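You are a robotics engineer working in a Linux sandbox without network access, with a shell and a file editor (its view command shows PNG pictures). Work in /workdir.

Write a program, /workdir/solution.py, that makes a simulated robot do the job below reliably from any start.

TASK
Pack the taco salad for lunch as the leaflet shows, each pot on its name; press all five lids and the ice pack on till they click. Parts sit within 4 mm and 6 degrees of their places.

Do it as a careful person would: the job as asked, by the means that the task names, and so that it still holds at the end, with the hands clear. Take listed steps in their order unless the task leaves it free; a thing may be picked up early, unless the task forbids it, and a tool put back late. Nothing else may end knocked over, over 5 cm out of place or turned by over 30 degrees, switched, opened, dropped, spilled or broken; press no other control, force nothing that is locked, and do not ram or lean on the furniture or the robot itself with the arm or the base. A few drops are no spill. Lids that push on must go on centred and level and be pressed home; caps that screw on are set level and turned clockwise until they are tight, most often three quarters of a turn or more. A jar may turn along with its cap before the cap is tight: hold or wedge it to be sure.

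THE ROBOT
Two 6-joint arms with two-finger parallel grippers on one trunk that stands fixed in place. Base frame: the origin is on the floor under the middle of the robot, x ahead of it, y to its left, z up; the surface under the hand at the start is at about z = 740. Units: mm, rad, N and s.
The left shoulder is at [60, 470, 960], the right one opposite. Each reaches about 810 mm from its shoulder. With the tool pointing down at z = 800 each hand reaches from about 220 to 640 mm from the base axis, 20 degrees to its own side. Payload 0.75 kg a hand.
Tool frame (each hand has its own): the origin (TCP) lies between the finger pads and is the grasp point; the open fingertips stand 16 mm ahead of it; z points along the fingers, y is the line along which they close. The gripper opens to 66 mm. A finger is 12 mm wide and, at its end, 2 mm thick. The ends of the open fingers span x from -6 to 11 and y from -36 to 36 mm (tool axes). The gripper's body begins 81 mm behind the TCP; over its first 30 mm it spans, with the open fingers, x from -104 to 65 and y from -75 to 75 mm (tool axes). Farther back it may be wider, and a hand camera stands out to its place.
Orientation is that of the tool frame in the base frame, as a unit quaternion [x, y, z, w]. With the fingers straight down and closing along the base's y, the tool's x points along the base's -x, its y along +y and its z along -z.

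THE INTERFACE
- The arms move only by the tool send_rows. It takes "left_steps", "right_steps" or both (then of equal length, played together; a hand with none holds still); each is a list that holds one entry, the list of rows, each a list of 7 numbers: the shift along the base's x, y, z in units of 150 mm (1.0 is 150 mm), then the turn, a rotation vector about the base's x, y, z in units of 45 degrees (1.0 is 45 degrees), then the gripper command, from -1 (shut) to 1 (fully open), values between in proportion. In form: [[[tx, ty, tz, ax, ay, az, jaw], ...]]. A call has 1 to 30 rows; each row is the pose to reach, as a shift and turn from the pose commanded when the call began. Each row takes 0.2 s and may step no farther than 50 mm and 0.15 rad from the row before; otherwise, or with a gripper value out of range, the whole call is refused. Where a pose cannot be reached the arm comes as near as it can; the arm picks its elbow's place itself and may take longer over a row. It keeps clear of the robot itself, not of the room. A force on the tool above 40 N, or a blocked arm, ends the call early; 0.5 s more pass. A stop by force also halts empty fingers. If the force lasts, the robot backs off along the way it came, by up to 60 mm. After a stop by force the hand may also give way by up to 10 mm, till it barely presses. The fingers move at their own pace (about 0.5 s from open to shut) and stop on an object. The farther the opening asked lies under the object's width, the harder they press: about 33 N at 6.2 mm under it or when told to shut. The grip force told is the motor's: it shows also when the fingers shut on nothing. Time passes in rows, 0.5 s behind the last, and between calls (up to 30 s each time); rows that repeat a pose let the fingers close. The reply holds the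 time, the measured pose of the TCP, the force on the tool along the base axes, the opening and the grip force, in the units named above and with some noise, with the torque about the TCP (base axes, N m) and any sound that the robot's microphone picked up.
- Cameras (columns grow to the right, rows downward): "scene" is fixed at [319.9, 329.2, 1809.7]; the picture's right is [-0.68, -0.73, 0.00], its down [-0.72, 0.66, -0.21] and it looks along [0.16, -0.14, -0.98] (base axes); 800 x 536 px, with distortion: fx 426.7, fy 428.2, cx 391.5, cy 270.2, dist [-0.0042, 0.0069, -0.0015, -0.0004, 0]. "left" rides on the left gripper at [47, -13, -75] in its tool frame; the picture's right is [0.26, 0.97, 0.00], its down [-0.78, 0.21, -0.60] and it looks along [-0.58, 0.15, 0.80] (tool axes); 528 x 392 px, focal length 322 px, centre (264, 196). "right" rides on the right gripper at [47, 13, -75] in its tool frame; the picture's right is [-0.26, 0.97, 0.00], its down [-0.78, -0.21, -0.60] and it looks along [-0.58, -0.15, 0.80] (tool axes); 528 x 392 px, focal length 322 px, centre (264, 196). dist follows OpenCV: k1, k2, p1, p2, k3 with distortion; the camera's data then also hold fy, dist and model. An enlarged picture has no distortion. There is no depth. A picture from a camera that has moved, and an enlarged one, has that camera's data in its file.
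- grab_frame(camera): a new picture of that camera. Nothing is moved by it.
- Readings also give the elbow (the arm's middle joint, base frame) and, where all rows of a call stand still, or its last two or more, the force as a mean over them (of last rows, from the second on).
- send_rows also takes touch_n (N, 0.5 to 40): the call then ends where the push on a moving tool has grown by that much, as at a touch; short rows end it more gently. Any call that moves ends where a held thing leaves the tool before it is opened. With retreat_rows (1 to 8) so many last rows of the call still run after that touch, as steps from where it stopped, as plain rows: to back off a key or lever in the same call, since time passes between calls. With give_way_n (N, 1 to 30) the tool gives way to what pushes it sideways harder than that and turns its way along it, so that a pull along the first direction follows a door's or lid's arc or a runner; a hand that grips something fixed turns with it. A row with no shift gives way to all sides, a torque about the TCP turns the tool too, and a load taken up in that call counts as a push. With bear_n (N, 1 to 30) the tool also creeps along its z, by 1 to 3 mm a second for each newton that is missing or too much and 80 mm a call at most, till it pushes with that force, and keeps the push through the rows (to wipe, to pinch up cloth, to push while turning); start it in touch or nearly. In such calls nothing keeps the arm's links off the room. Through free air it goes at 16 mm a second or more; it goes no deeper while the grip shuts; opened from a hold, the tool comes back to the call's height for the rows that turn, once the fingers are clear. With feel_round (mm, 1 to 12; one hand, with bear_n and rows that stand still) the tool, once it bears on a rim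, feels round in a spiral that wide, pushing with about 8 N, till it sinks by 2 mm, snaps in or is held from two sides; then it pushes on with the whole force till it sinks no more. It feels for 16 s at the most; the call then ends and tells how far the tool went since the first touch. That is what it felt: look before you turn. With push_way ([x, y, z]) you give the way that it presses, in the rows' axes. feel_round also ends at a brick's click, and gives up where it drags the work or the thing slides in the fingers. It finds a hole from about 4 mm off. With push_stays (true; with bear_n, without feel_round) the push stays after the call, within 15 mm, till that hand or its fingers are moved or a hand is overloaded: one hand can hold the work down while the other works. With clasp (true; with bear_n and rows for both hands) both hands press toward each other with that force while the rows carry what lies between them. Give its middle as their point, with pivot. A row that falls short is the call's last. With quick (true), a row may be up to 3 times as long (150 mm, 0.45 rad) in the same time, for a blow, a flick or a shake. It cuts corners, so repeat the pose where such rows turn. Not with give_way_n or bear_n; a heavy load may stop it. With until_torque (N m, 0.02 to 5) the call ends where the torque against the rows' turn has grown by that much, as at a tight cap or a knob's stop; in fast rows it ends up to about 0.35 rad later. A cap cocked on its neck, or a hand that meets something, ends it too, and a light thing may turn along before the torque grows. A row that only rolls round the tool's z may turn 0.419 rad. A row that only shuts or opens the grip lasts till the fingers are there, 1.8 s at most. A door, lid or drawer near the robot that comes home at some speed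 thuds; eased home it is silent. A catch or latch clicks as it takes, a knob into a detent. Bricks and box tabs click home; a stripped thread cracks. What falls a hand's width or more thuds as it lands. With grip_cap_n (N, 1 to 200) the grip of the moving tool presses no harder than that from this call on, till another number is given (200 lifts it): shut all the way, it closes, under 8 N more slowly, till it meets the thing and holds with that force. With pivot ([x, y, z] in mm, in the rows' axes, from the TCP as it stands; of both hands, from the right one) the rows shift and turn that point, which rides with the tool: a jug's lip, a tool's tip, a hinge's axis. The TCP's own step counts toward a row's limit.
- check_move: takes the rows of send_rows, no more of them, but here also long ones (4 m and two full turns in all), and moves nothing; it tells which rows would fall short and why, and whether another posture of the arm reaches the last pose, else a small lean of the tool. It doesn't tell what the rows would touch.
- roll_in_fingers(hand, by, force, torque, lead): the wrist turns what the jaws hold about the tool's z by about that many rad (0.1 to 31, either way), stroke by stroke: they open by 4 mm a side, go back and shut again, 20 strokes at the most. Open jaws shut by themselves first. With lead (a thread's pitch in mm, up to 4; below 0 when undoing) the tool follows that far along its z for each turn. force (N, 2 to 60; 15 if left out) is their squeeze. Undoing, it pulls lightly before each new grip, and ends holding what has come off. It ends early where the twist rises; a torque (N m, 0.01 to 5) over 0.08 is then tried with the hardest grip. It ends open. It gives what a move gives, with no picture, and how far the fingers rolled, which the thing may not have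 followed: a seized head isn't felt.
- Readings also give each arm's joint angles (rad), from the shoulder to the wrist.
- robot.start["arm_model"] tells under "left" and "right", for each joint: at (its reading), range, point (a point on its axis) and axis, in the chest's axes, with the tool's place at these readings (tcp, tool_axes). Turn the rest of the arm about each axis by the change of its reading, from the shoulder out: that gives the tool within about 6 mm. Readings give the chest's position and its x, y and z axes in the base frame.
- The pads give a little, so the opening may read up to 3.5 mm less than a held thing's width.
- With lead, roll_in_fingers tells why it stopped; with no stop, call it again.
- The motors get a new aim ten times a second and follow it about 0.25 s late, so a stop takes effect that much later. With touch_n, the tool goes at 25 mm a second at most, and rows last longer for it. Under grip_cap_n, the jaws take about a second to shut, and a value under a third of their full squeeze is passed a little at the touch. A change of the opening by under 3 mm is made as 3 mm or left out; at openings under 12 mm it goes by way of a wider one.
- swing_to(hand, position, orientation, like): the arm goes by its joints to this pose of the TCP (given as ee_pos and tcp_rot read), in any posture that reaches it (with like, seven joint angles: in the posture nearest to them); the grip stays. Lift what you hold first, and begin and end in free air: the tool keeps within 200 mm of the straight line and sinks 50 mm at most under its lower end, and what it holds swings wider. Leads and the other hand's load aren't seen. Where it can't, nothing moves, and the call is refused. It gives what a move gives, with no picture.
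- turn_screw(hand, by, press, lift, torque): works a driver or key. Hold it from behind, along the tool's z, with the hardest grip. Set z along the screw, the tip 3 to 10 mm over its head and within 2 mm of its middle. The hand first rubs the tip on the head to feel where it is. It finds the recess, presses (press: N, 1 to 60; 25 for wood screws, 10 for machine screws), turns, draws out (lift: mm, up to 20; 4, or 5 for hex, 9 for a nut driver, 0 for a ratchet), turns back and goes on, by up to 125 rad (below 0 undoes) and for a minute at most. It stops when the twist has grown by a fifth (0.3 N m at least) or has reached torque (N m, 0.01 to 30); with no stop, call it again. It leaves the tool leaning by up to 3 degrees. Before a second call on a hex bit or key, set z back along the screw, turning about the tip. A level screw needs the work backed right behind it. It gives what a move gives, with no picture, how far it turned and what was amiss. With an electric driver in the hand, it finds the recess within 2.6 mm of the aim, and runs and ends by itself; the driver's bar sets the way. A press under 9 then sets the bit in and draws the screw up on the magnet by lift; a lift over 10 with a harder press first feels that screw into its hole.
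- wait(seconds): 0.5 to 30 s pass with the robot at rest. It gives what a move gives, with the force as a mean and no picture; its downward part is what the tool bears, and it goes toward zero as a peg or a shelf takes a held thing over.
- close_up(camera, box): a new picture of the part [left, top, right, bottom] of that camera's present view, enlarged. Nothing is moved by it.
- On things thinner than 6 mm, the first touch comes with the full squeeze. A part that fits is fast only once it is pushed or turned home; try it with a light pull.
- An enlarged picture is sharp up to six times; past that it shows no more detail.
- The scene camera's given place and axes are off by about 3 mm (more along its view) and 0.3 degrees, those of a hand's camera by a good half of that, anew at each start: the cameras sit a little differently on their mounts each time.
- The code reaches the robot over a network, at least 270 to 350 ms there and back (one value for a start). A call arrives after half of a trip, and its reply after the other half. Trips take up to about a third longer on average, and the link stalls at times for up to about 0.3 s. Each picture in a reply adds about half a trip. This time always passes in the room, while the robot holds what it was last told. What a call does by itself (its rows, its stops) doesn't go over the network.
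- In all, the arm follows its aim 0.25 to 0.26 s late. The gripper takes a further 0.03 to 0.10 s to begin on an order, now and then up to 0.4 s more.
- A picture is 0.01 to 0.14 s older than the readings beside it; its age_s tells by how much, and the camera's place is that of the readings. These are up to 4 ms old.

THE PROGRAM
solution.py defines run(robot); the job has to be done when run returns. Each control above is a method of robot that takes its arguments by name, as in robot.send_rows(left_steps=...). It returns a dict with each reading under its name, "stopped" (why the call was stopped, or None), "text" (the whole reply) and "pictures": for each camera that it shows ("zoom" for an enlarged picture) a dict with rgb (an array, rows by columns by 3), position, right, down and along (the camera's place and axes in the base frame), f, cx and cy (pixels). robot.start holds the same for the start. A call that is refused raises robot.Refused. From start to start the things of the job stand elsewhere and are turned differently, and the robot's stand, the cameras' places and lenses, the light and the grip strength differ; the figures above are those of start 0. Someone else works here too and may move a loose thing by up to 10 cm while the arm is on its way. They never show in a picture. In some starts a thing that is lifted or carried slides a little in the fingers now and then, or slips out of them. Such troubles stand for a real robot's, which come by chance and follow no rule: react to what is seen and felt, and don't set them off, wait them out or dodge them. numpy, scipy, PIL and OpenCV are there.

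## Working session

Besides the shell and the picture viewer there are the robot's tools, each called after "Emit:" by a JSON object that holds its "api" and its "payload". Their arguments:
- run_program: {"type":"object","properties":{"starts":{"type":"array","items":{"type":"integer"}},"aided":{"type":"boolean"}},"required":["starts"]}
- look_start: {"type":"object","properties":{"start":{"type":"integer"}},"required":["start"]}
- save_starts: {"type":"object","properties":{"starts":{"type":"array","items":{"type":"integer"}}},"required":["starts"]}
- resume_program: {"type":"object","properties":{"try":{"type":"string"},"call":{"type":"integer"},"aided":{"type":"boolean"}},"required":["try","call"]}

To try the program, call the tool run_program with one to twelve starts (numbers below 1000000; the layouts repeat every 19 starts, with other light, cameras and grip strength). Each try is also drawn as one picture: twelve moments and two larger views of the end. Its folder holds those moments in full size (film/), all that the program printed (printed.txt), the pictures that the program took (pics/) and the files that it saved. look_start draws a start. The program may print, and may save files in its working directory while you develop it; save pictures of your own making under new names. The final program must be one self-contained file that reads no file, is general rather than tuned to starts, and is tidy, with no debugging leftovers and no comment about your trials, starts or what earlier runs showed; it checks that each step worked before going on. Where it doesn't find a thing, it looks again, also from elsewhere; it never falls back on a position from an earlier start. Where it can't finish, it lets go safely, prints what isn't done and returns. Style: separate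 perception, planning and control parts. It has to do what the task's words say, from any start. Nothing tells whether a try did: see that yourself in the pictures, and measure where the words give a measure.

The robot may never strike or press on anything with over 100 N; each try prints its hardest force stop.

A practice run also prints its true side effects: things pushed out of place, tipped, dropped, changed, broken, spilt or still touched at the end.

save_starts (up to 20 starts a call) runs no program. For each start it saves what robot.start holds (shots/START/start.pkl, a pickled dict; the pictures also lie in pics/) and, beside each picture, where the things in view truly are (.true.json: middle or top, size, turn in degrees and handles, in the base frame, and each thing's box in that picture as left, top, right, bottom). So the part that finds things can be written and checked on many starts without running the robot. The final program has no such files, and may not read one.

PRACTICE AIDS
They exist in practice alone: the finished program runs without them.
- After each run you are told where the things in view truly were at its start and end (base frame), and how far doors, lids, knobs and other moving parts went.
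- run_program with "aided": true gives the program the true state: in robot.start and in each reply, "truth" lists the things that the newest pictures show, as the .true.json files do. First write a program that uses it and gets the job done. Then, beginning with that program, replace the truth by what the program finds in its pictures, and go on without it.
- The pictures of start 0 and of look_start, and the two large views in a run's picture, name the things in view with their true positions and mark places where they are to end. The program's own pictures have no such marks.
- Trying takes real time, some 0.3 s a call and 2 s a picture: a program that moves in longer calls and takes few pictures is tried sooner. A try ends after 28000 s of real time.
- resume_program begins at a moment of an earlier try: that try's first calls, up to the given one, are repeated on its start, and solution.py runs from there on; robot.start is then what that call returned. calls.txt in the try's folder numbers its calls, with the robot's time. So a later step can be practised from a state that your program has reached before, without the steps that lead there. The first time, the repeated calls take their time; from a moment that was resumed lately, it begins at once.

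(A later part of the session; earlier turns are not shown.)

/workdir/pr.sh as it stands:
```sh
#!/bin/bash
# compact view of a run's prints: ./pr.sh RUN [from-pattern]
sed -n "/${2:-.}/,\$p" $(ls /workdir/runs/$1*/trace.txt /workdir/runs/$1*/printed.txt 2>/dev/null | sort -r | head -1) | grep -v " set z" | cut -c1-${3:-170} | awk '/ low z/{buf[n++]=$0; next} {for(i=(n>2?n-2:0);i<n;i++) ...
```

View /workdir/runs/020_start41/film.png

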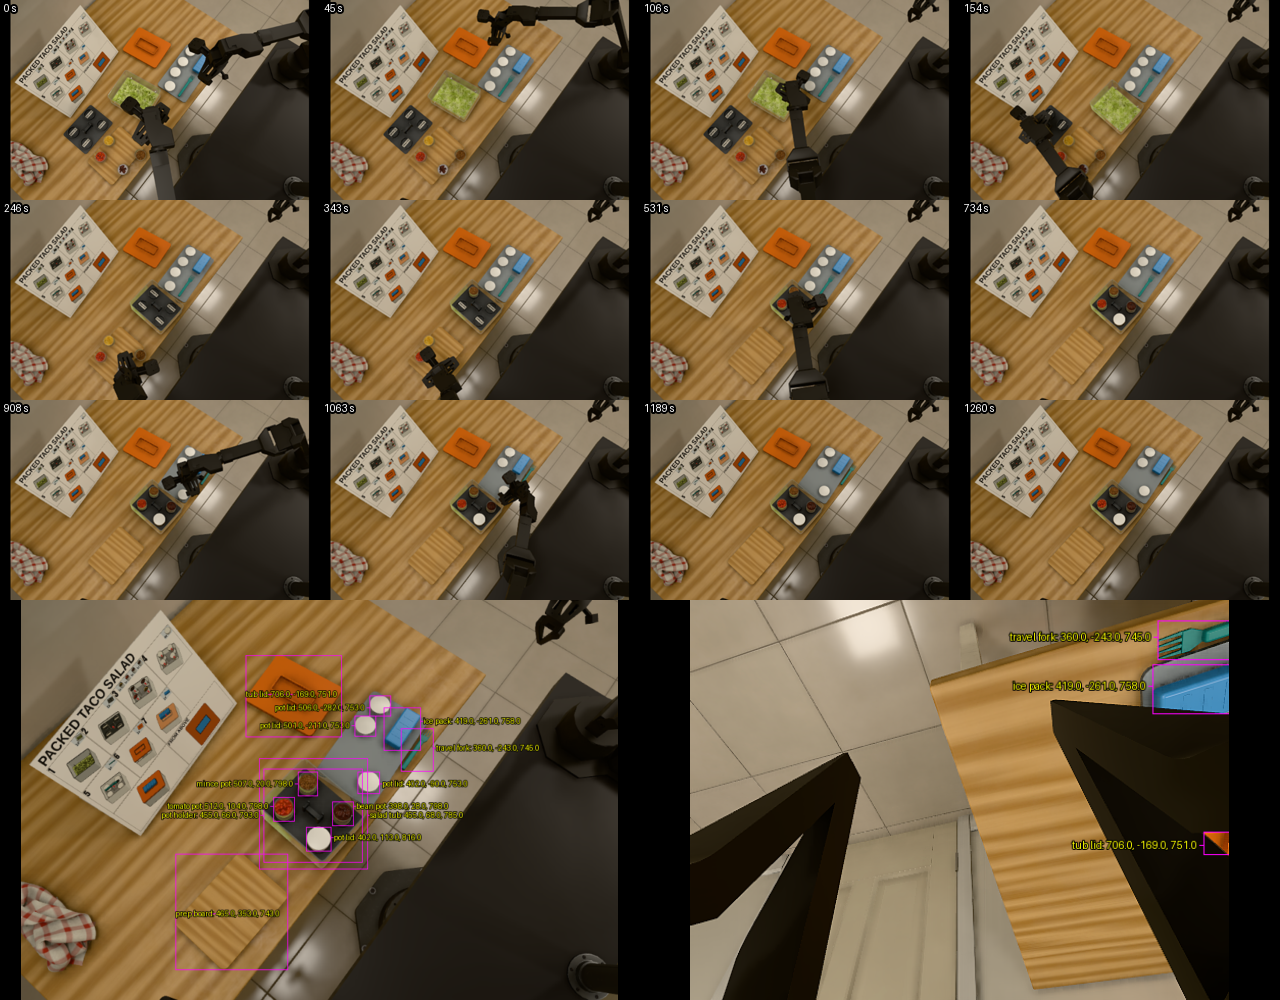

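```bash
cd /workdir && cat src/60_planning.py
```

```text
# =====================================================================================================
# Planning: how to hold each part, which arm carries it, and where there is room
# =====================================================================================================

LEANS = np.arange(-18, 43, 6) * DEG
EASY_REACH = 575.0          # from the shoulder to the wrist
HAND_LENGTH = 200.0         # from the wrist to the TCP
RELAY_COST, MISHAP_COST = 6.0, 4.0
FLOOR_ALLOWANCE = 4.0       # the fingertips may come that much nearer to the table and the boards than to other things
TUB_RIM = Tub().contour(Tub.height, Tub.wall / 2, 8)[0]


def lean_cost(lean):
    return (lean / (22 * DEG)) ** 2 + (lean / (28 * DEG)) ** 6 + 2 * (lean < 0)


@dataclass
class Handle:
    """A place where the fingers can take a part, in the part's frame."""
    point: tuple            # the fingers' middle line passes through it
    low: float              # the height of the fingertips
    width: float
    opening: float          # of the fingers as they come and go
    squeeze: float
    headings: tuple = (0.0,)
    most_lean: float = 37 * DEG
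    cost: float = 0.0

    def grips(self):
        for lean, heading in itertools.product(LEANS[LEANS <= self.most_lean], self.headings):
            rotation = hand_rotation(heading, lean)
            tip = self.point + rotation[:, 2] * (self.point[2] - self.low - 5 * abs(np.sin(lean))) / np.cos(lean)
            yield Grip(self, pose_of(tip - rotation @ FINGER_END, rotation), self.cost + lean_cost(lean))


@dataclass
class Grip:
    handle: Handle
    hand: np.ndarray        # the hand's pose in the part's frame
    cost: float

    def turned(self, yaw):
        return replace(self, hand=spin(yaw) @ self.hand)


SIDEWAYS = (np.pi / 2, -np.pi / 2)
HANDLES = {
    Holder: [Handle((0, 0, 26), 4.5, 11.4, 28, 200, most_lean=19 * DEG),
             Handle((-22, 0, 26), 20.5, 6, 22, 200, SIDEWAYS, cost=1)],
    Pot: [Handle((0, 0, 34), 26, 46, 58, 14)],
    PotLid: [Handle((0, 0, 7), 2, 53.3, 64, 20)],
    Fork: [Handle((-8, 0, 7), 1.5, 11, 24, 20, (0, np.pi))],
    IcePack: [Handle((0, 0, 15), 9, 46, 60, 200)],
    TubLid: [Handle((0, 0, 17), 12.5, 53.3, 66, 200),
             Handle((-35, 0, 17), 12.5, 53.3, 66, 200, cost=2)]
    + [Handle((-57, y, 17), 12.5, 3, 24, 200, SIDEWAYS, 43 * DEG, cost=4 + abs(y) / 5) for y in (0, -12, 12)],
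    Tub: [Handle((x, -78.5, 82), 72, 3, 24, 200, (0, np.pi), cost=abs(x) / 40) for x in (-60, -30, 0, 30, 60)]
    + [Handle((-98.5, y, 82), 72, 3, 24, 200, SIDEWAYS, cost=abs(y) / 40) for y in (-45, 0, 45)],
}


@dataclass
class Carry:
    """An arm takes a part with a grip and sets it down, turned by so much from the target."""
    part: Part
    arm: Arm
    grip: Grip
    target: np.ndarray
    turn: float
    cost: float


def clearance(hand, opening, obstacles):
    points = carry(hand, hand_points(opening))
    near = [part for part in obstacles if apart(part.pose, hand) < 150 + np.hypot(*part.shape.half)]
    gaps = [points[:, 2] - TABLE + FLOOR_ALLOWANCE]
    gaps += [part.distance(points) + FLOOR_ALLOWANCE * isinstance(part.shape, Board) for part in near]
    for rim in [carry(inverse(hand) @ part.pose, TUB_RIM) for part in near if isinstance(part.shape, Tub)]:
        gaps += [box_distance(rim, half, 0, z, middle) for half, z, middle in hand_boxes(opening)]
    return np.concatenate(gaps).min()


def pose_cost(arm, hand, opening, obstacles):
    """How awkward and how cramped it is for the hand to come down to this pose."""
    if np.linalg.norm(hand[:3, 3] - HAND_LENGTH * hand[:3, 2] - arm.chain.shoulder) > 630:
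        return np.inf
    strain = arm.strain(raised(hand, 45))
    if strain == np.inf or arm.strain(hand) == np.inf:
        return np.inf
    strain += MISHAP_COST * sum(np.linalg.norm(step_between(hand, pose) / np.repeat([25, 20 * DEG], 3)) < 1 for pose in arm.mishaps)
    room = clearance(hand, opening, obstacles)
    return strain + max(6 - room, 0) ** 2 / 12 + 5 * max(-room, 0) if room > -3 else np.inf


def easiest_turn(arm, pose, grip, turns, obstacles):
    return min((pose_cost(arm, pose @ grip.turned(yaw).hand, grip.handle.opening, obstacles), yaw) for yaw in turns)


class CarryPlanner:
    """Plans carries of one part among these obstacles."""

    def __init__(self, part, obstacles):
        self.part, self.shape, self.obstacles = part, part.shape, obstacles
        self.grips = sorted((grip for handle in HANDLES[type(self.shape)] for grip in handle.grips()), key=lambda grip: grip.cost)
        self.known = {}

    def end(self, arm, pose, grip):
        key = arm.side, pose.tobytes(), id(grip)
            self.known[key] = easiest_turn(arm, pose, grip, self.shape.turns, self.obstacles)

    def plan(self, arms, source, target, limit=np.inf):
        """The easiest way for one of these arms to take the part from the source to the target, or None."""
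        best = None
        for grip, arm in itertools.product(self.grips, arms):
            if grip.cost >= limit:
                break
            taking, first = self.end(arm, source, grip)
            if grip.cost + taking < limit:
                setting, second = self.end(arm, target, grip)
                if grip.cost + taking + setting < limit:
                    limit = grip.cost + taking + setting
                    best = Carry(self.part, arm, grip.turned(first), target, second - first, limit)
        return best

    def plan_relay(self, arms, target, bounds, limit):
        """A carry to a stop on the way, from which the part can be taken with a better grip or by the
        other arm; or None."""
        source, round_part = self.part.pose, len(self.shape.turns) > 2
        giver = min(arms, key=lambda arm: np.linalg.norm(arm.chain.shoulder - source[:3, 3]))
        options = []
        for yaw in [0.0] if round_part else np.arange(0, 2 * np.pi / len(self.shape.turns), 15 * DEG):
            places = resting_places(self.shape, yaw, self.obstacles, bounds)
            places = places[np.linalg.norm(places - source[:3, 3], axis=1) > 15]
            for taker in arms:
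                costs = (reach_cost(giver, places) + reach_cost(taker, places, None if round_part else yaw)
                         + reach_cost(taker, target[:2, 3]) + np.linalg.norm(places - target[:3, 3], axis=1) / 400)
                options += [(costs[k], taker, flat_pose(places[k], yaw)) for k in np.argsort(costs)[:40:5]]
        best, tried = None, 0
        for _, taker, stop in sorted(options, key=lambda option: option[0]):
            a_little_farther = pose_of(5 * unit(stop[:3, 3] - taker.chain.shoulder)) @ stop
            second = self.plan([taker], a_little_farther, target, limit)
            first = second and self.plan([giver], source, stop, limit - second.cost)
            if first:
                best, limit = first, first.cost + second.cost
            tried += best is not None
            if tried > (5 if round_part else 25):
                break
        return best


def plan_poke(arms, point, obstacles):
    """The arm, and the turn of its hand, to touch this point from above with the shut fingertips."""
    options = []
    for grip, arm in itertools.product(Handle(Z, 0, 0, 0, 0).grips(), arms):
        cost, yaw = easiest_turn(arm, pose_of(point), grip, Pot.turns, obstacles)
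        options.append((cost + grip.cost + 3 * arm.parked, arm, grip.turned(yaw).hand[:3, :3]))
    cost, arm, rotation = min(options, key=lambda option: option[0])
    if cost == np.inf:
        raise Trouble('no hand can get at the place to press')
    return arm, rotation


def places_near(shape, source, obstacles, bounds):
    """Poses at which the part could lie, the nearest to the source first."""
    options = []
    for swivel in np.array([0] if len(shape.turns) > 2 else [0, 30, -30, 60, -60, 90]) * DEG:
        places = resting_places(shape, yaw_of(source) + swivel, obstacles, bounds)
        costs = np.linalg.norm(places - source[:3, 3], axis=1) + 30 * abs(swivel)
        options += [(costs[k], flat_pose(places[k], yaw_of(source) + swivel)) for k in np.argsort(costs)[:300:5]]
    return [place for _, place in sorted(options, key=lambda option: option[0])]


def plan_rest(arm, source, obstacles, bounds):
    """A place where the arm can lay down its load as it holds it: where it took it, or near there."""
    load = arm.load
    grip = replace(arm.grip, hand=inverse(load.local))
    things = [part for part in obstacles if not isinstance(part.shape, Board)]
    fit_source = (tilt_of(source) < 3 * DEG and source[2, 3] < TABLE + 10
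                  and footprint_room(load.shape, source[None, :2, 3], yaw_of(source), things)[0] > -2)
    for place in [levelled(source)] * int(fit_source) + places_near(load.shape, source, obstacles, bounds):
        cost, yaw = easiest_turn(arm, place, grip, load.shape.turns, obstacles)
        if cost < 15:
            return place @ spin(yaw)
    raise Trouble(f'there is no place to lay down the {load.name}')


def footprint_room(shape, places, yaw, obstacles):
    """For each place, the least gap between the part's outline and these things, seen from above."""
    edge = carry(spin(yaw), np.vstack([shape.contour(0, spacing=12)[0], shape.contour(0, min(shape.half) / 2, 25)[0]]))
    room = np.full(len(places), np.inf)
    for other in obstacles:
        local = carry(inverse(levelled(other.pose)), np.c_[places, np.zeros(len(places))][:, None] + edge)
        room = np.minimum(room, outline_distance(local, other.shape.half, other.shape.corner).min(1))
    return room


def known_table(parts, front):
    """The corners of the stretch of table that the things on it, and its front edge if seen, show to be there."""
    points = np.vstack([carry(part.pose, part.shape.contour(0)[0]) for part in parts])[:, :2]
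    return np.minimum(points.min(0), [front + 12 if front else np.inf, np.inf]), points.max(0)


def places_on_table(shape, yaw, bounds, spacing):
    extent = np.abs(turn(Z * yaw)[:2, :2]) @ shape.half
    return np.array(list(itertools.product(*(np.arange(low, high, spacing) for low, high in zip(bounds[0] + extent, bounds[1] - extent)))))


def reach_cost(arm, places, heading=None):
    """A quick guess at the cost of the lean that it takes to reach these places: along this line, or any."""
    ways = places[..., :2] - arm.chain.shoulder[:2]
    distance = np.linalg.norm(ways, axis=-1)
    along = distance if heading is None else np.abs(ways @ [np.cos(heading), np.sin(heading)])
    spare = EASY_REACH ** 2 - distance ** 2 + along ** 2
    shift = along - np.sign(spare) * np.sqrt(np.abs(spare))
    return lean_cost(np.clip(shift, 0, None) / HAND_LENGTH * 1.05) + (np.maximum(distance - 500, 0) / 100) ** 2


def plan_tub_place(arms, tub, obstacles, bounds):
    """Where to draw the tub so that the left arm, and if it can be the right one too, works in it at ease."""
    def awkwardness(places, yaw):
        wells = places[:, None] + Holder.wells @ turn(Z * yaw)[:2, :2].T
        left, right = (np.c_[reach_cost(arm, wells), np.tile(reach_cost(arm, places, yaw), (3, 1)).T] for arm in arms)
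        return left[:, :5].sum(1) + np.minimum(right, left + RELAY_COST + 3).sum(1)

    here, heading = tub.pose[:2, 3], yaw_of(tub.pose)
    margin = min(14, footprint_room(tub.shape, here[None], heading, obstacles)[0] - 0.5)
    best, least = None, awkwardness(here[None], heading)[0] - 3
    for swivel in np.arange(-48, 49, 12) * DEG:
        places = places_on_table(tub.shape, heading + swivel, bounds, 12)
        places = places[np.linalg.norm(places - here, axis=1) < 260]
        room = footprint_room(tub.shape, places, heading + swivel, obstacles)
        for share in np.linspace(0.1, 0.9, 7):
            way = footprint_room(tub.shape, here + share * (places - here), heading + share * swivel, obstacles)
            room = np.where(way < margin, -1, room)
        costs = (awkwardness(places, heading + swivel) + np.linalg.norm(places - here, axis=1) / 200 + abs(swivel) * 3
                 + (np.maximum(30 - room, 0) / 15) ** 2 + np.where(room < 14, np.inf, 0))
        if len(costs) and costs.min() < least:
            best, least = flat_pose([*places[np.argmin(costs)], tub.pose[2, 3]], heading + swivel), costs.min()
    return best


def resting_places(shape, yaw, obstacles, bounds):
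    """Free places, with their height, where the part would lie flat on the table or on a board."""
    boards = [other for other in obstacles if isinstance(other.shape, Board)]
    places = places_on_table(shape, yaw, bounds, max(shape.half[0] / 7, 7))
    found = [np.c_[places, np.full(len(places), TABLE)][footprint_room(shape, places, yaw, boards) > 5]]
    edge = carry(spin(yaw), shape.contour(0, spacing=8)[0])
    extents = edge @ outline(1, 1, 1, 0, spacing=0.5)[1].T
    for board in boards:
        grid = itertools.product(*(np.arange(-half, half, max(shape.half[0] / 7, 7)) for half in board.shape.half), [0])
        places = carry(flat_pose([*board.pose[:2, 3], TABLE], yaw_of(board.pose)), list(grid))
        borne = board.distance(places[:, None] + edge) < -3
        steady = np.where(borne[..., None], extents, -np.inf).max(1).min(1) > 0.7 * min(shape.half)
        found.append(places[steady & (borne.all(1) | isinstance(shape, TubLid))] + Z * Board.height)
    places = np.vstack(found)
    return places[footprint_room(shape, places[:, :2], yaw, [other for other in obstacles if other not in boards]) > 12]


@dataclass(eq=False)
class Seat:
    """Where a part belongs on its base. Heights are counted from there."""
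    part: Part
    base: Part
    offset: tuple           # in the base's frame
    landmark: Part          # the large part that is measured to find the seat
    entry: float            # the height at which the part meets the base if it is off centre
    rest: float = 0.0       # the height at which it lies till it is pressed
    slack: float = 4.0      # the most by which it may be found higher than that
    play: float = 0.3       # how far it can shift in the seat
    tolerance: float = 3.5  # the most by which it may be found aside
    presses: int = 0        # how many more times it may be pressed; none once it has clicked

    @property
    def pose(self):
        return self.base.pose @ pose_of(self.offset)

    @property
    def misfit(self):
        """How far the part is from its seat: sideways, above its resting height, and turned."""
        pose = inverse(self.pose) @ self.part.pose
        height = carry(pose, self.part.shape.contour(0)[0] / 2)[:, 2].max() - self.rest
        turned = 0 if len(self.part.shape.turns) > 2 else wrapped(yaw_of(pose), 2 * np.pi / len(self.part.shape.turns))
        return np.linalg.norm(pose[:2, 3]), height, np.hypot(tilt_of(pose), turned)

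    @property
    def ideal(self):
        """The pose that agrees best with the part's estimate, among those that it can have in the seat."""
        pose = inverse(self.pose) @ self.part.pose
        place = [*np.clip(pose[:2, 3], -self.play, self.play), self.rest if self.presses else 0]
        return self.pose @ flat_pose(place, yaw_of(pose))


def plan_holder_seat(world):
    return Seat(world.holder, world.tub, (0, 0, Tub.ledge), world.tub, Tub.height - Tub.ledge, slack=6, play=1.5)


def plan_filling(world, names):
    """The seats that follow the holder's, in the leaflet's order. The lids are shared out from left to right."""
    holder, tub = world.holder, world.tub
    pots = [Seat(world.pots[name], holder, (*well, Holder.label_z), holder, Holder.ring_top - Holder.label_z)
            for name, well in zip(names, Holder.wells)]
    pairs = zip(sorted(pots, key=lambda seat: -seat.pose[1, 3]), sorted(world.lids, key=lambda lid: -lid.pose[1, 3]))
    lids = [Seat(lid, pot.part, (0, 0, Pot.height - 9), holder, 9, rest=1, slack=3, presses=3) for pot, lid in pairs]
    return [*pots, *lids,
            Seat(world.fork, holder, (0.5, 0, Holder.cradle_floor), holder, 12, play=3, tolerance=2.5),
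            Seat(world.tub_lid, tub, (0, 0, Tub.height - 9), tub, 9, rest=1, presses=3),
            Seat(world.ice, world.tub_lid, (0, 0, TubLid.height), world.tub_lid, 10, rest=6, slack=3.5, presses=3)]


def plan_clearing(arms, seat, obstacles, bounds):
    """A carry that takes a small loose part off the stop which the seat's part needs, or None."""
    part = seat.part
    for blocker in [other for other in obstacles if other.base is None and not other.shape.large]:
        others = [other for other in obstacles if other is not blocker]
        relay = CarryPlanner(part, others).plan_relay(arms, seat.pose, bounds, np.inf)
        if relay:
            reserved = Part('stop', Shape())
            reserved.local, reserved.shape.half = relay.target, np.add(part.shape.half, 10)
            planner = CarryPlanner(blocker, others + [part])
            places = places_near(blocker.shape, blocker.pose, others + [part, reserved], bounds)
            plan = next(filter(None, (planner.plan(arms, blocker.pose, place, 10) for place in places)), None)
            if plan:
                return plan
    return None


def plan_carry(arms, seat, obstacles, bounds):
    """The next carry on the way to filling this seat, and whether it ends there."""
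    planner = CarryPlanner(seat.part, obstacles)
    direct = planner.plan(arms, seat.part.pose, seat.pose)
    limit = direct.cost - RELAY_COST if direct else np.inf
    plan = limit > 2 and planner.plan_relay(arms, seat.pose, bounds, limit) or direct or plan_clearing(arms, seat, obstacles, bounds)
    if not plan:
        raise Trouble(f'there is no way to carry the {seat.part.name}')
    return plan, plan is direct
```

```bash
cd /workdir && grep -n "STEP\|Trouble\|PLAN\|plan" runs/020_start41/trace.txt | cut -c1-200 | head -70; ./pr.sh 020_start41 "STEP #456" 200 | head -50; cat dev.py
```

```text
1:STEP #0 t 0 start
2:STEP #4 t 5 take_stock
18:STEP #11 t 5 calibrate
27:STEP #21 t 45 calibrate
36:STEP #33 t 80 draw_tub_near
47:STEP #51 t 127 carry holder
48: PLAN holder [647.6 346.5 740.0 y-90 t0.0] left cost 1.2 lean 6 pt (-22, 0, 26) head 0 stop False cpu 0.0
82:STEP #97 t 223 inspect holder
86:STEP #99 t 228 <lambda>
87:STEP #99 t 228 carry mince pot
88: PLAN mince pot [366.6 285.5 745.1 y-0 t0.3] left cost 1.8 lean 18 pt (0, 0, 34) head -0 stop False cpu 0.4
90:STEP #101 t 234 carry mince pot
91: PLAN mince pot [369.6 285.0 744.7 y-0 t17.9] left cost 2.3 lean 18 pt (0, 0, 34) head -124 stop False cpu 0.6
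120:STEP #141 t 321 inspect mince pot
124:STEP #143 t 325 carry beans pot
125: PLAN beans pot [392.0 381.0 744.9 y0 t0.2] left cost 0.7 lean 12 pt (0, 0, 34) head -15 stop False cpu 0.4
148:STEP #178 t 399 inspect beans pot
152:STEP #180 t 404 carry tomato pot
153: PLAN tomato pot [505.0 402.6 745.1 y-0 t0.4] left cost 1.3 lean 18 pt (0, 0, 34) head -15 stop False cpu 0.4
178:STEP #216 t 480 inspect tomato pot
182:STEP #219 t 487 carry cheese pot
183: PLAN cheese pot [524.7 326.2 744.8 y-0 t0.5] left cost 1.1 lean 6 pt (0, 0, 34) head -15 stop False cpu 0.5
207:STEP #254 t 560 inspect cheese pot
211:STEP #256 t 565 carry pot lid
212: PLAN pot lid [472.9 -67.4 744.8 y0 t0.1] right cost 8.5 lean 30 pt (0, 0, 7) head 45 stop False cpu 3.8
239:STEP #293 t 650 inspect pot lid
243:STEP #295 t 654 press pot lid
259:STEP #316 t 701 inspect pot lid
263:STEP #318 t 703 carry pot lid
264: PLAN fork [411.5 -120.6 745.1 y-86 t0.2] right cost 1.0 lean 0 pt (-8, 0, 7) head 94 stop [358.0 -244.8 740.0 y-86 t0.0] cpu 23.9
280:STEP #348 t 796 carry pot lid
281: PLAN pot lid [498.4 -144.4 744.7 y0 t0.1] right cost 0.4 lean 0 pt (0, 0, 7) head 30 stop [401.7 -93.3 747.0 y0 t0.0] cpu 1.6
298:STEP #377 t 857 carry pot lid
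299: PLAN pot lid [401.6 -92.8 746.7 y15 t0.0] right cost 0.0 lean 0 pt (0, 0, 7) head 45 stop [393.4 -72.6 747.0 y0 t0.0] cpu 1.7
313:STEP #403 t 910 carry pot lid
314: PLAN pot lid [393.4 -71.5 746.5 y30 t0.0] right cost 0.0 lean 0 pt (0, 0, 7) head 60 stop [396.1 -114.7 747.0 y0 t0.0] cpu 2.0
328:STEP #429 t 964 carry pot lid
329: PLAN pot lid [395.9 -113.8 746.7 y15 t0.0] right cost 0.0 lean 0 pt (0, 0, 7) head 45 stop [401.7 -93.3 747.0 y0 t0.0] cpu 1.6
344:STEP #456 t 1019 carry pot lid
345: PLAN pot lid [403.0 -92.0 746.5 y15 t0.0] left cost 27.5 lean 36 pt (0, 0, 7) head -15 stop False cpu 7.3
358:Trouble: the fingers came down on something by the pot lid
359:STEP #476 t 1071 take_stock
369:STEP #489 t 1087 carry pot lid
370:Trouble: there is no way to carry the pot lid
371:STEP #489 t 1087 take_stock
381:STEP #496 t 1087 carry pot lid
382:Trouble: there is no way to carry the pot lid
383:STEP #496 t 1087 take_stock
393:STEP #503 t 1087 carry pot lid
394:Trouble: there is no way to carry the pot lid
395:STEP #503 t 1087 take_stock
405:STEP #510 t 1087 carry pot lid
406:Trouble: there is no way to carry the pot lid
407:STEP #510 t 1087 take_stock
417:STEP #517 t 1087 carry pot lid
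418:Trouble: there is no way to carry the pot lid
419:STEP #517 t 1087 take_stock
429:STEP #524 t 1087 carry pot lid
430:Trouble: there is no way to carry the pot lid
STEP #456 t 1019 carry pot lid
 PLAN pot lid [403.0 -92.0 746.5 y15 t0.0] left cost 27.5 lean 36 pt (0, 0, 7) head -15 stop False cpu 7.3
   #462 see pot lid True *71/76 [-0.6  0.4 -1.5 -0.1 -0.2  0. ] -> [402.5 -91.7 745.3 y15 t0.2]
   #465 see pot lid True *38/38 [-0.4  1.2  0.5  0.  -0.1  0.2] -> [402.2 -90.9 745.8 y15 t0.2]
  #472 l low z 779.8 err [-0.8  0.2 -1.8  0.1  0.2 -0.1] F [ 0.5  0.8 -1.2]
  #473 l low z 780.2 err [ 0.2 -2.3  7.4 -0.  -0.5 -0.4] F [ 0.1 -4.9  5.8]
  #474 l push 6 off [-2.9 -1.6 12.8  1.2 -0.7 -2.2] F [  3.7 -10.3   7.2]
  #475 l low z 780.2 err [-0.9 -1.8  8.1 -0.2 -0.3 -0.4] F [-1.9  2.8  3.6]
  #476 l push 6 off [-2.1 -1.5 13.7  0.3 -0.1 -0.9] F [ 0.2 -0.9  5.5]
Trouble: the fingers came down on something by the pot lid
STEP #476 t 1071 take_stock
   #489 see tub lid True 361/367  -> [705.4 -168.6 739.8 y7 t0.0]
   #489 see holder True 344/402 344/402  -> [454.5 65.5 774.3 y176 t0.1]
   #489 see pot lid True 73/73 *73/73 [-1.3  4.8 -1.4  0.1  0.   0. ] -> [501.5 -211.6 744.4 y0 t0.1]
   #489 see pot lid True 70/70  -> [402.2 -90.9 745.8 y15 t0.2]
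   #489 see pot lid True 70/74 *69/74 [-0.6  5.1 -1.   0.   0.1  0. ] -> [506.6 -283.3 744.7 y0 t0.1]
   #489 see ice pack True 84/84 *84/84 [-0.5  2.2 -3.6 -0.2 -0.9  0.8] -> [420.4 -263.8 744.1 y95 t1.6]
   #489 see fork True 95/95  -> [359.8 -242.7 739.9 y-86 t0.0]
   #489 see grey board True 105/110 *100/110 [-2.5  5.6 -1.5  0.5  0.1  1.1] -> [453.0 -177.7 740.0 y95 t0.0]
   #489 see wooden board True 68/90 70/90  -> [464.0 353.5 740.0 y88 t0.0]
STEP #489 t 1087 carry pot lid
Trouble: there is no way to carry the pot lid
STEP #489 t 1087 take_stock
   #496 see tub lid True 361/367  -> [705.4 -168.8 739.8 y7 t0.0]
   #496 see holder True 340/402 340/402  -> [454.5 65.4 774.3 y176 t0.1]
   #496 see pot lid True 73/73  -> [501.5 -211.8 744.6 y0 t0.1]
   #496 see pot lid True 70/70  -> [402.2 -91.0 745.8 y15 t0.2]
   #496 see pot lid True 70/74  -> [506.7 -283.6 744.8 y0 t0.1]
   #496 see ice pack True 84/84  -> [420.4 -264.0 744.2 y95 t1.7]
   #496 see fork True 95/95  -> [359.8 -242.7 739.9 y-86 t0.0]
   #496 see grey board True 99/104  -> [453.0 -177.7 740.0 y95 t0.0]
   #496 see wooden board True 71/90 72/90  -> [464.0 353.5 740.0 y88 t0.0]
STEP #496 t 1087 carry pot lid
Trouble: there is no way to carry the pot lid
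STEP #496 t 1087 take_stock
   #503 see tub lid True 361/367  -> [705.4 -168.8 739.8 y7 t0.0]
   #503 see holder True 341/402 341/402  -> [454.5 65.4 774.3 y176 t0.1]
   #503 see pot lid True 73/73  -> [501.5 -211.8 744.6 y0 t0.1]
   #503 see pot lid True 70/70  -> [402.2 -91.0 745.8 y15 t0.2]
   #503 see pot lid True 70/74  -> [506.7 -283.6 744.8 y0 t0.1]
   #503 see ice pack True 84/84  -> [420.4 -264.0 744.2 y95 t1.7]
   #503 see fork True 95/95  -> [359.8 -242.7 739.9 y-86 t0.0]
   #503 see grey board True 100/104  -> [453.0 -177.7 740.0 y95 t0.0]
   #503 see wooden board True 71/90 66/90  -> [464.0 353.5 740.0 y88 t0.0]
STEP #503 t 1087 carry pot lid
Trouble: there is no way to carry the pot lid
STEP #503 t 1087 take_stock
   #510 see tub lid True 361/367  -> [705.4 -168.8 739.8 y7 t0.0]
   #510 see holder True 342/402 344/402  -> [454.5 65.4 774.3 y176 t0.1]
   #510 see pot lid True 73/73  -> [501.5 -211.8 744.6 y0 t0.1]


# ---------------- development logging (not part of the final program)
import pickle, time, traceback, sys, os
np.set_printoptions(suppress=True, linewidth=220, precision=1, sign=' ')
def fmt(step): return np.r_[step[:3], step[3:] / DEG]
def pf(p): return f'[{p[0,3]:.1f} {p[1,3]:.1f} {p[2,3]:.1f} y{yaw_of(p)/DEG:.0f} t{tilt_of(p)/DEG:.1f}]'
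class Rec:
    def __init__(s, robot): s.r, s.n, s.log, s.start, s.Refused, s.t, s.truth = robot, 0, [], robot.start, robot.Refused, 0, robot.start.get('truth')
    def __getattr__(s, name):
        def call(**kw):
            r = s.last = getattr(s.r, name)(**kw); s.n += 1; s.t = r.get('time', s.t); s.truth = r.get('truth') or s.truth
            extra = [l for l in r['text'].split('\n') if any(w in l.lower() for w in ('sound', 'heard', 'click', 'thud', 'stopped', 'reach'))]
            if extra: print(f'   #{s.n} TEXT', ' | '.join(extra)[:300])
            return r
        return call
REC = None; LOG = dict(pics={}, fits=[], moves=[], events=[], pushes=[]); JOB = None
def to_plain(shape):
    if isinstance(shape, Group): return ('Group', [(to_plain(s), p) for s, p in shape.members], [(to_plain(s), p) for s, p in shape.bystanders])
    return (type(shape).__name__, dict(vars(shape)))
def keep(picture):
    if not hasattr(picture, 'tag'):
        picture.tag = REC.n; big = picture.rgb.shape[1] > 600
        LOG['pics'][REC.n] = dict(jpg=cv2.imencode('.jpg', picture.rgb, [1, 93 if big else 97, cv2.IMWRITE_JPEG_SAMPLING_FACTOR, cv2.IMWRITE_JPEG_SAMPLING_FACTOR_444])[1], pose=picture.pose, f=picture.focal, c=picture.centre, blocked=cv2.imencode('.png', picture.blocked)[1], state=getattr(picture, 'state', None))
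_fit = fit_pose; LAST = []; NAME = ['']
def fit_pose(picture, shape, guess, spread, hulls=(), margin=1.5):
    f = _fit(picture, shape, guess, spread, hulls, margin); keep(picture); LAST.append(f)
    LOG['fits'].append((picture.tag, NAME[0], pickle.dumps(to_plain(shape)), guess, spread, list(hulls), f.pose, f.found, f.sought, picture.pose))
    return f
def traced(cls, name):
    def deco(show):
        f = getattr(cls, name); setattr(cls, name, lambda self, *a, **k: show(f, self, *a, **k))
    return deco
def ident(fr): return None if fr is None else JOB.world.everything.index(fr) if isinstance(fr, Part) else 'scene' if fr is JOB.world.scene else 'left' if fr is JOB.arms[0].hand else 'right'
USED = []
@traced(World, 'absorb')
def _(f, s, picture, part, fit):
    USED.append(fit); LOG['events'].append(('see', picture.tag, ident(picture.carrier), getattr(picture, 'state', None), picture.pose, ident(part), part.pose, fit.pose, fit.information, fit.pull, fit.found, fit.sought)); f(s, picture, part, fit)
@traced(World, 'put')
def _(f, s, part, pose, spread, base=None):
    f(s, part, pose, spread, base); LOG['events'].append(('put', REC.n, ident(part), ident(base), part.local, spread))
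@traced(World, 'jostle')
def _(f, s, part):
    f(s, part); LOG['events'].append(('jostle', REC.n, ident(part)))
@traced(World, 'measure')
def _(f, s, picture, part):
    LAST.clear(); USED.clear(); NAME[0] = part.name; p0 = part.pose; r = f(s, picture, part)
    k = [i for i, x in enumerate(LAST) if USED and x is USED[0]]
    print(f'   #{picture.tag} see {part.name}{"(held)" if isinstance(part.root, Hand) else ""} {r}', ' '.join(('*' if i in k else '') + f'{x.found}/{x.sought}' for i, x in enumerate(LAST)), fmt(step_between(p0, USED[0].pose)) if USED else '', '->', pf(part.pose)); return r
@traced(World, 'find')
def _(f, s, view, part, found):
    LAST.clear(); USED.clear(); NAME[0] = part.name; keep(view); r = f(s, view, part, found)
    print(f'   #{view.tag} find {part.name} {r}', (f'{USED[0].found}/{USED[0].sought} ' + pf(part.pose)) if r else ' '.join(f'{x.found}/{x.sought}' for x in LAST)); return r
@traced(World, 'photograph')
def _(f, s, arm):
    p = f(s, arm); p.state = dict(side=arm.side, joints=arm.joints, reading=arm.hand.reading, mount=arm.mount, opening=arm.opening, load=arm.load and arm.load.name); return p
@traced(Arm, 'follow')
def _(f, s, path, free=True):
    e = dict(n=REC.n, side=s.side, start=s.joints, path=np.array(path), free=free, load=s.load and s.load.name, trim=s.trim.copy(), before=s.command); s.sent = []
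    f(s, path, free); e.update(end=s.joints, sent=[s.chain.solve(c) for c in s.sent], force=s.force); LOG['moves'].append(e)
@traced(Arm, 'play')
def _(f, s, commands, **o):
    s.sent = commands; f(s, commands, **o)
@traced(Arm, 'line')
def _(f, s, goal, pace=15.0, free=True):
    f(s, goal, pace, free); e = step_between(goal, s.pose)
    if pace in (4, 10): print(f'  #{REC.n} {s.side[0]} {"set" if free else "low"} z {s.pose[2,3]:.1f} err', fmt(e), 'F', s.force)
@traced(Arm, 'push')
def _(f, s, over, force):
    q = s.joints; f(s, over, force); LOG['pushes'].append((REC.n, s.side, force, q, s.joints, s.chain.solve(s.command), s.force)); print(f'  #{REC.n} {s.side[0]} push {force} off', fmt(step_between(over, s.pose)), 'F', s.force)
@traced(Arm, 'set_jaw')
def _(f, s, opening, squeeze=200):
    n = REC.n; f(s, opening, squeeze)
    if REC.n > n and opening == 0: print(f'  #{REC.n} {s.side[0]} shut -> {s.opening}')
_pc = plan_carry
def plan_carry(arms, seat, *a):
    t = time.process_time(); plan, stop = _pc(arms, seat, *a); h = plan.part.pose @ plan.grip.hand
    print(f' PLAN {plan.part.name} {pf(plan.part.pose)} {plan.arm.side} cost {plan.cost:.1f} lean {np.arccos(-plan.grip.hand[2,2])/DEG:.0f} pt {plan.grip.handle.point} head {np.arctan2(-h[1,0],-h[0,0])/DEG:.0f} stop {not stop and pf(plan.target)} cpu {time.process_time()-t:.1f}')
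    return plan, stop
_tp = plan_tub_place
def plan_tub_place(arms, tub, obstacles, bounds):
    p = _tp(arms, tub, obstacles, bounds); print(f' TUB {pf(tub.pose)} ->', p is not None and pf(p)); return p
_mf = Seat.misfit.fget
def _misfit(s):
    m = _mf(s); print(f'  #{REC.n} MISFIT {sys._getframe(1).f_code.co_name} {s.part.name} side {m[0]:.1f} height {m[1]:.1f} turn {m[2]/DEG:.1f}'); return m
Seat.misfit = property(_misfit)
class _P(pickle.Pickler):
    def persistent_id(s, o): return 'robot' if o is REC else o.__name__ if isinstance(o, type) and globals().get(o.__name__) is o else None
class _U(pickle.Unpickler):
    def persistent_load(s, k): return REC if k == 'robot' else globals()[k]
STOP = lambda job: False
@traced(Job, 'next_step')
def _(f, s):
    _P(open(f'ck{REC.n}.pkl', 'wb')).dump(s); step = None if STOP(s) else f(s)
    if step: print(f'STEP #{REC.n} t {REC.t:.0f}', getattr(step, 'func', step).__name__, *[a.part.name for a in getattr(step, 'args', [])], flush=True)
    def guarded():
        try: step()
        except Trouble: raise
        except Exception: traceback.print_exc(file=sys.stdout); raise
    return step and guarded
RESUME = None
def dev_run(robot, body=None):
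    global REC, JOB
    REC = Rec(robot); t0 = time.time(); out = sys.stdout; sys.stdout = open('trace.txt', 'w', buffering=1)
    try:
        if RESUME:
            JOB = _U(open(f'/workdir/runs/{RESUME[0]}/ck{RESUME[1]}.pkl', 'rb')).load(); REC.n = RESUME[1]
        else:
            JOB = Job(REC)
        (body or Job.work)(JOB); JOB.finish()
    except Exception: traceback.print_exc(file=sys.stdout)
    print('END calls', REC.n, 'sim', REC.t, 'real', round(time.time() - t0), 'cpu', round(time.process_time()), 'troubles', JOB.troubles)
    sys.stdout = out
    lines = [l.strip()[:130] for l in open('trace.txt') if l.startswith(('Trouble', 'The ', 'Not ', 'END', 'Traceback'))]
    print('\n'.join(lines if len(lines) < 9 else lines[:4] + ['...'] + lines[-4:]))
    LOG['start'] = {k: v for k, v in robot.start.items() if k != 'pictures'}; pickle.dump(LOG, open('log.pkl', 'wb'))
def run(robot): dev_run(robot)
```

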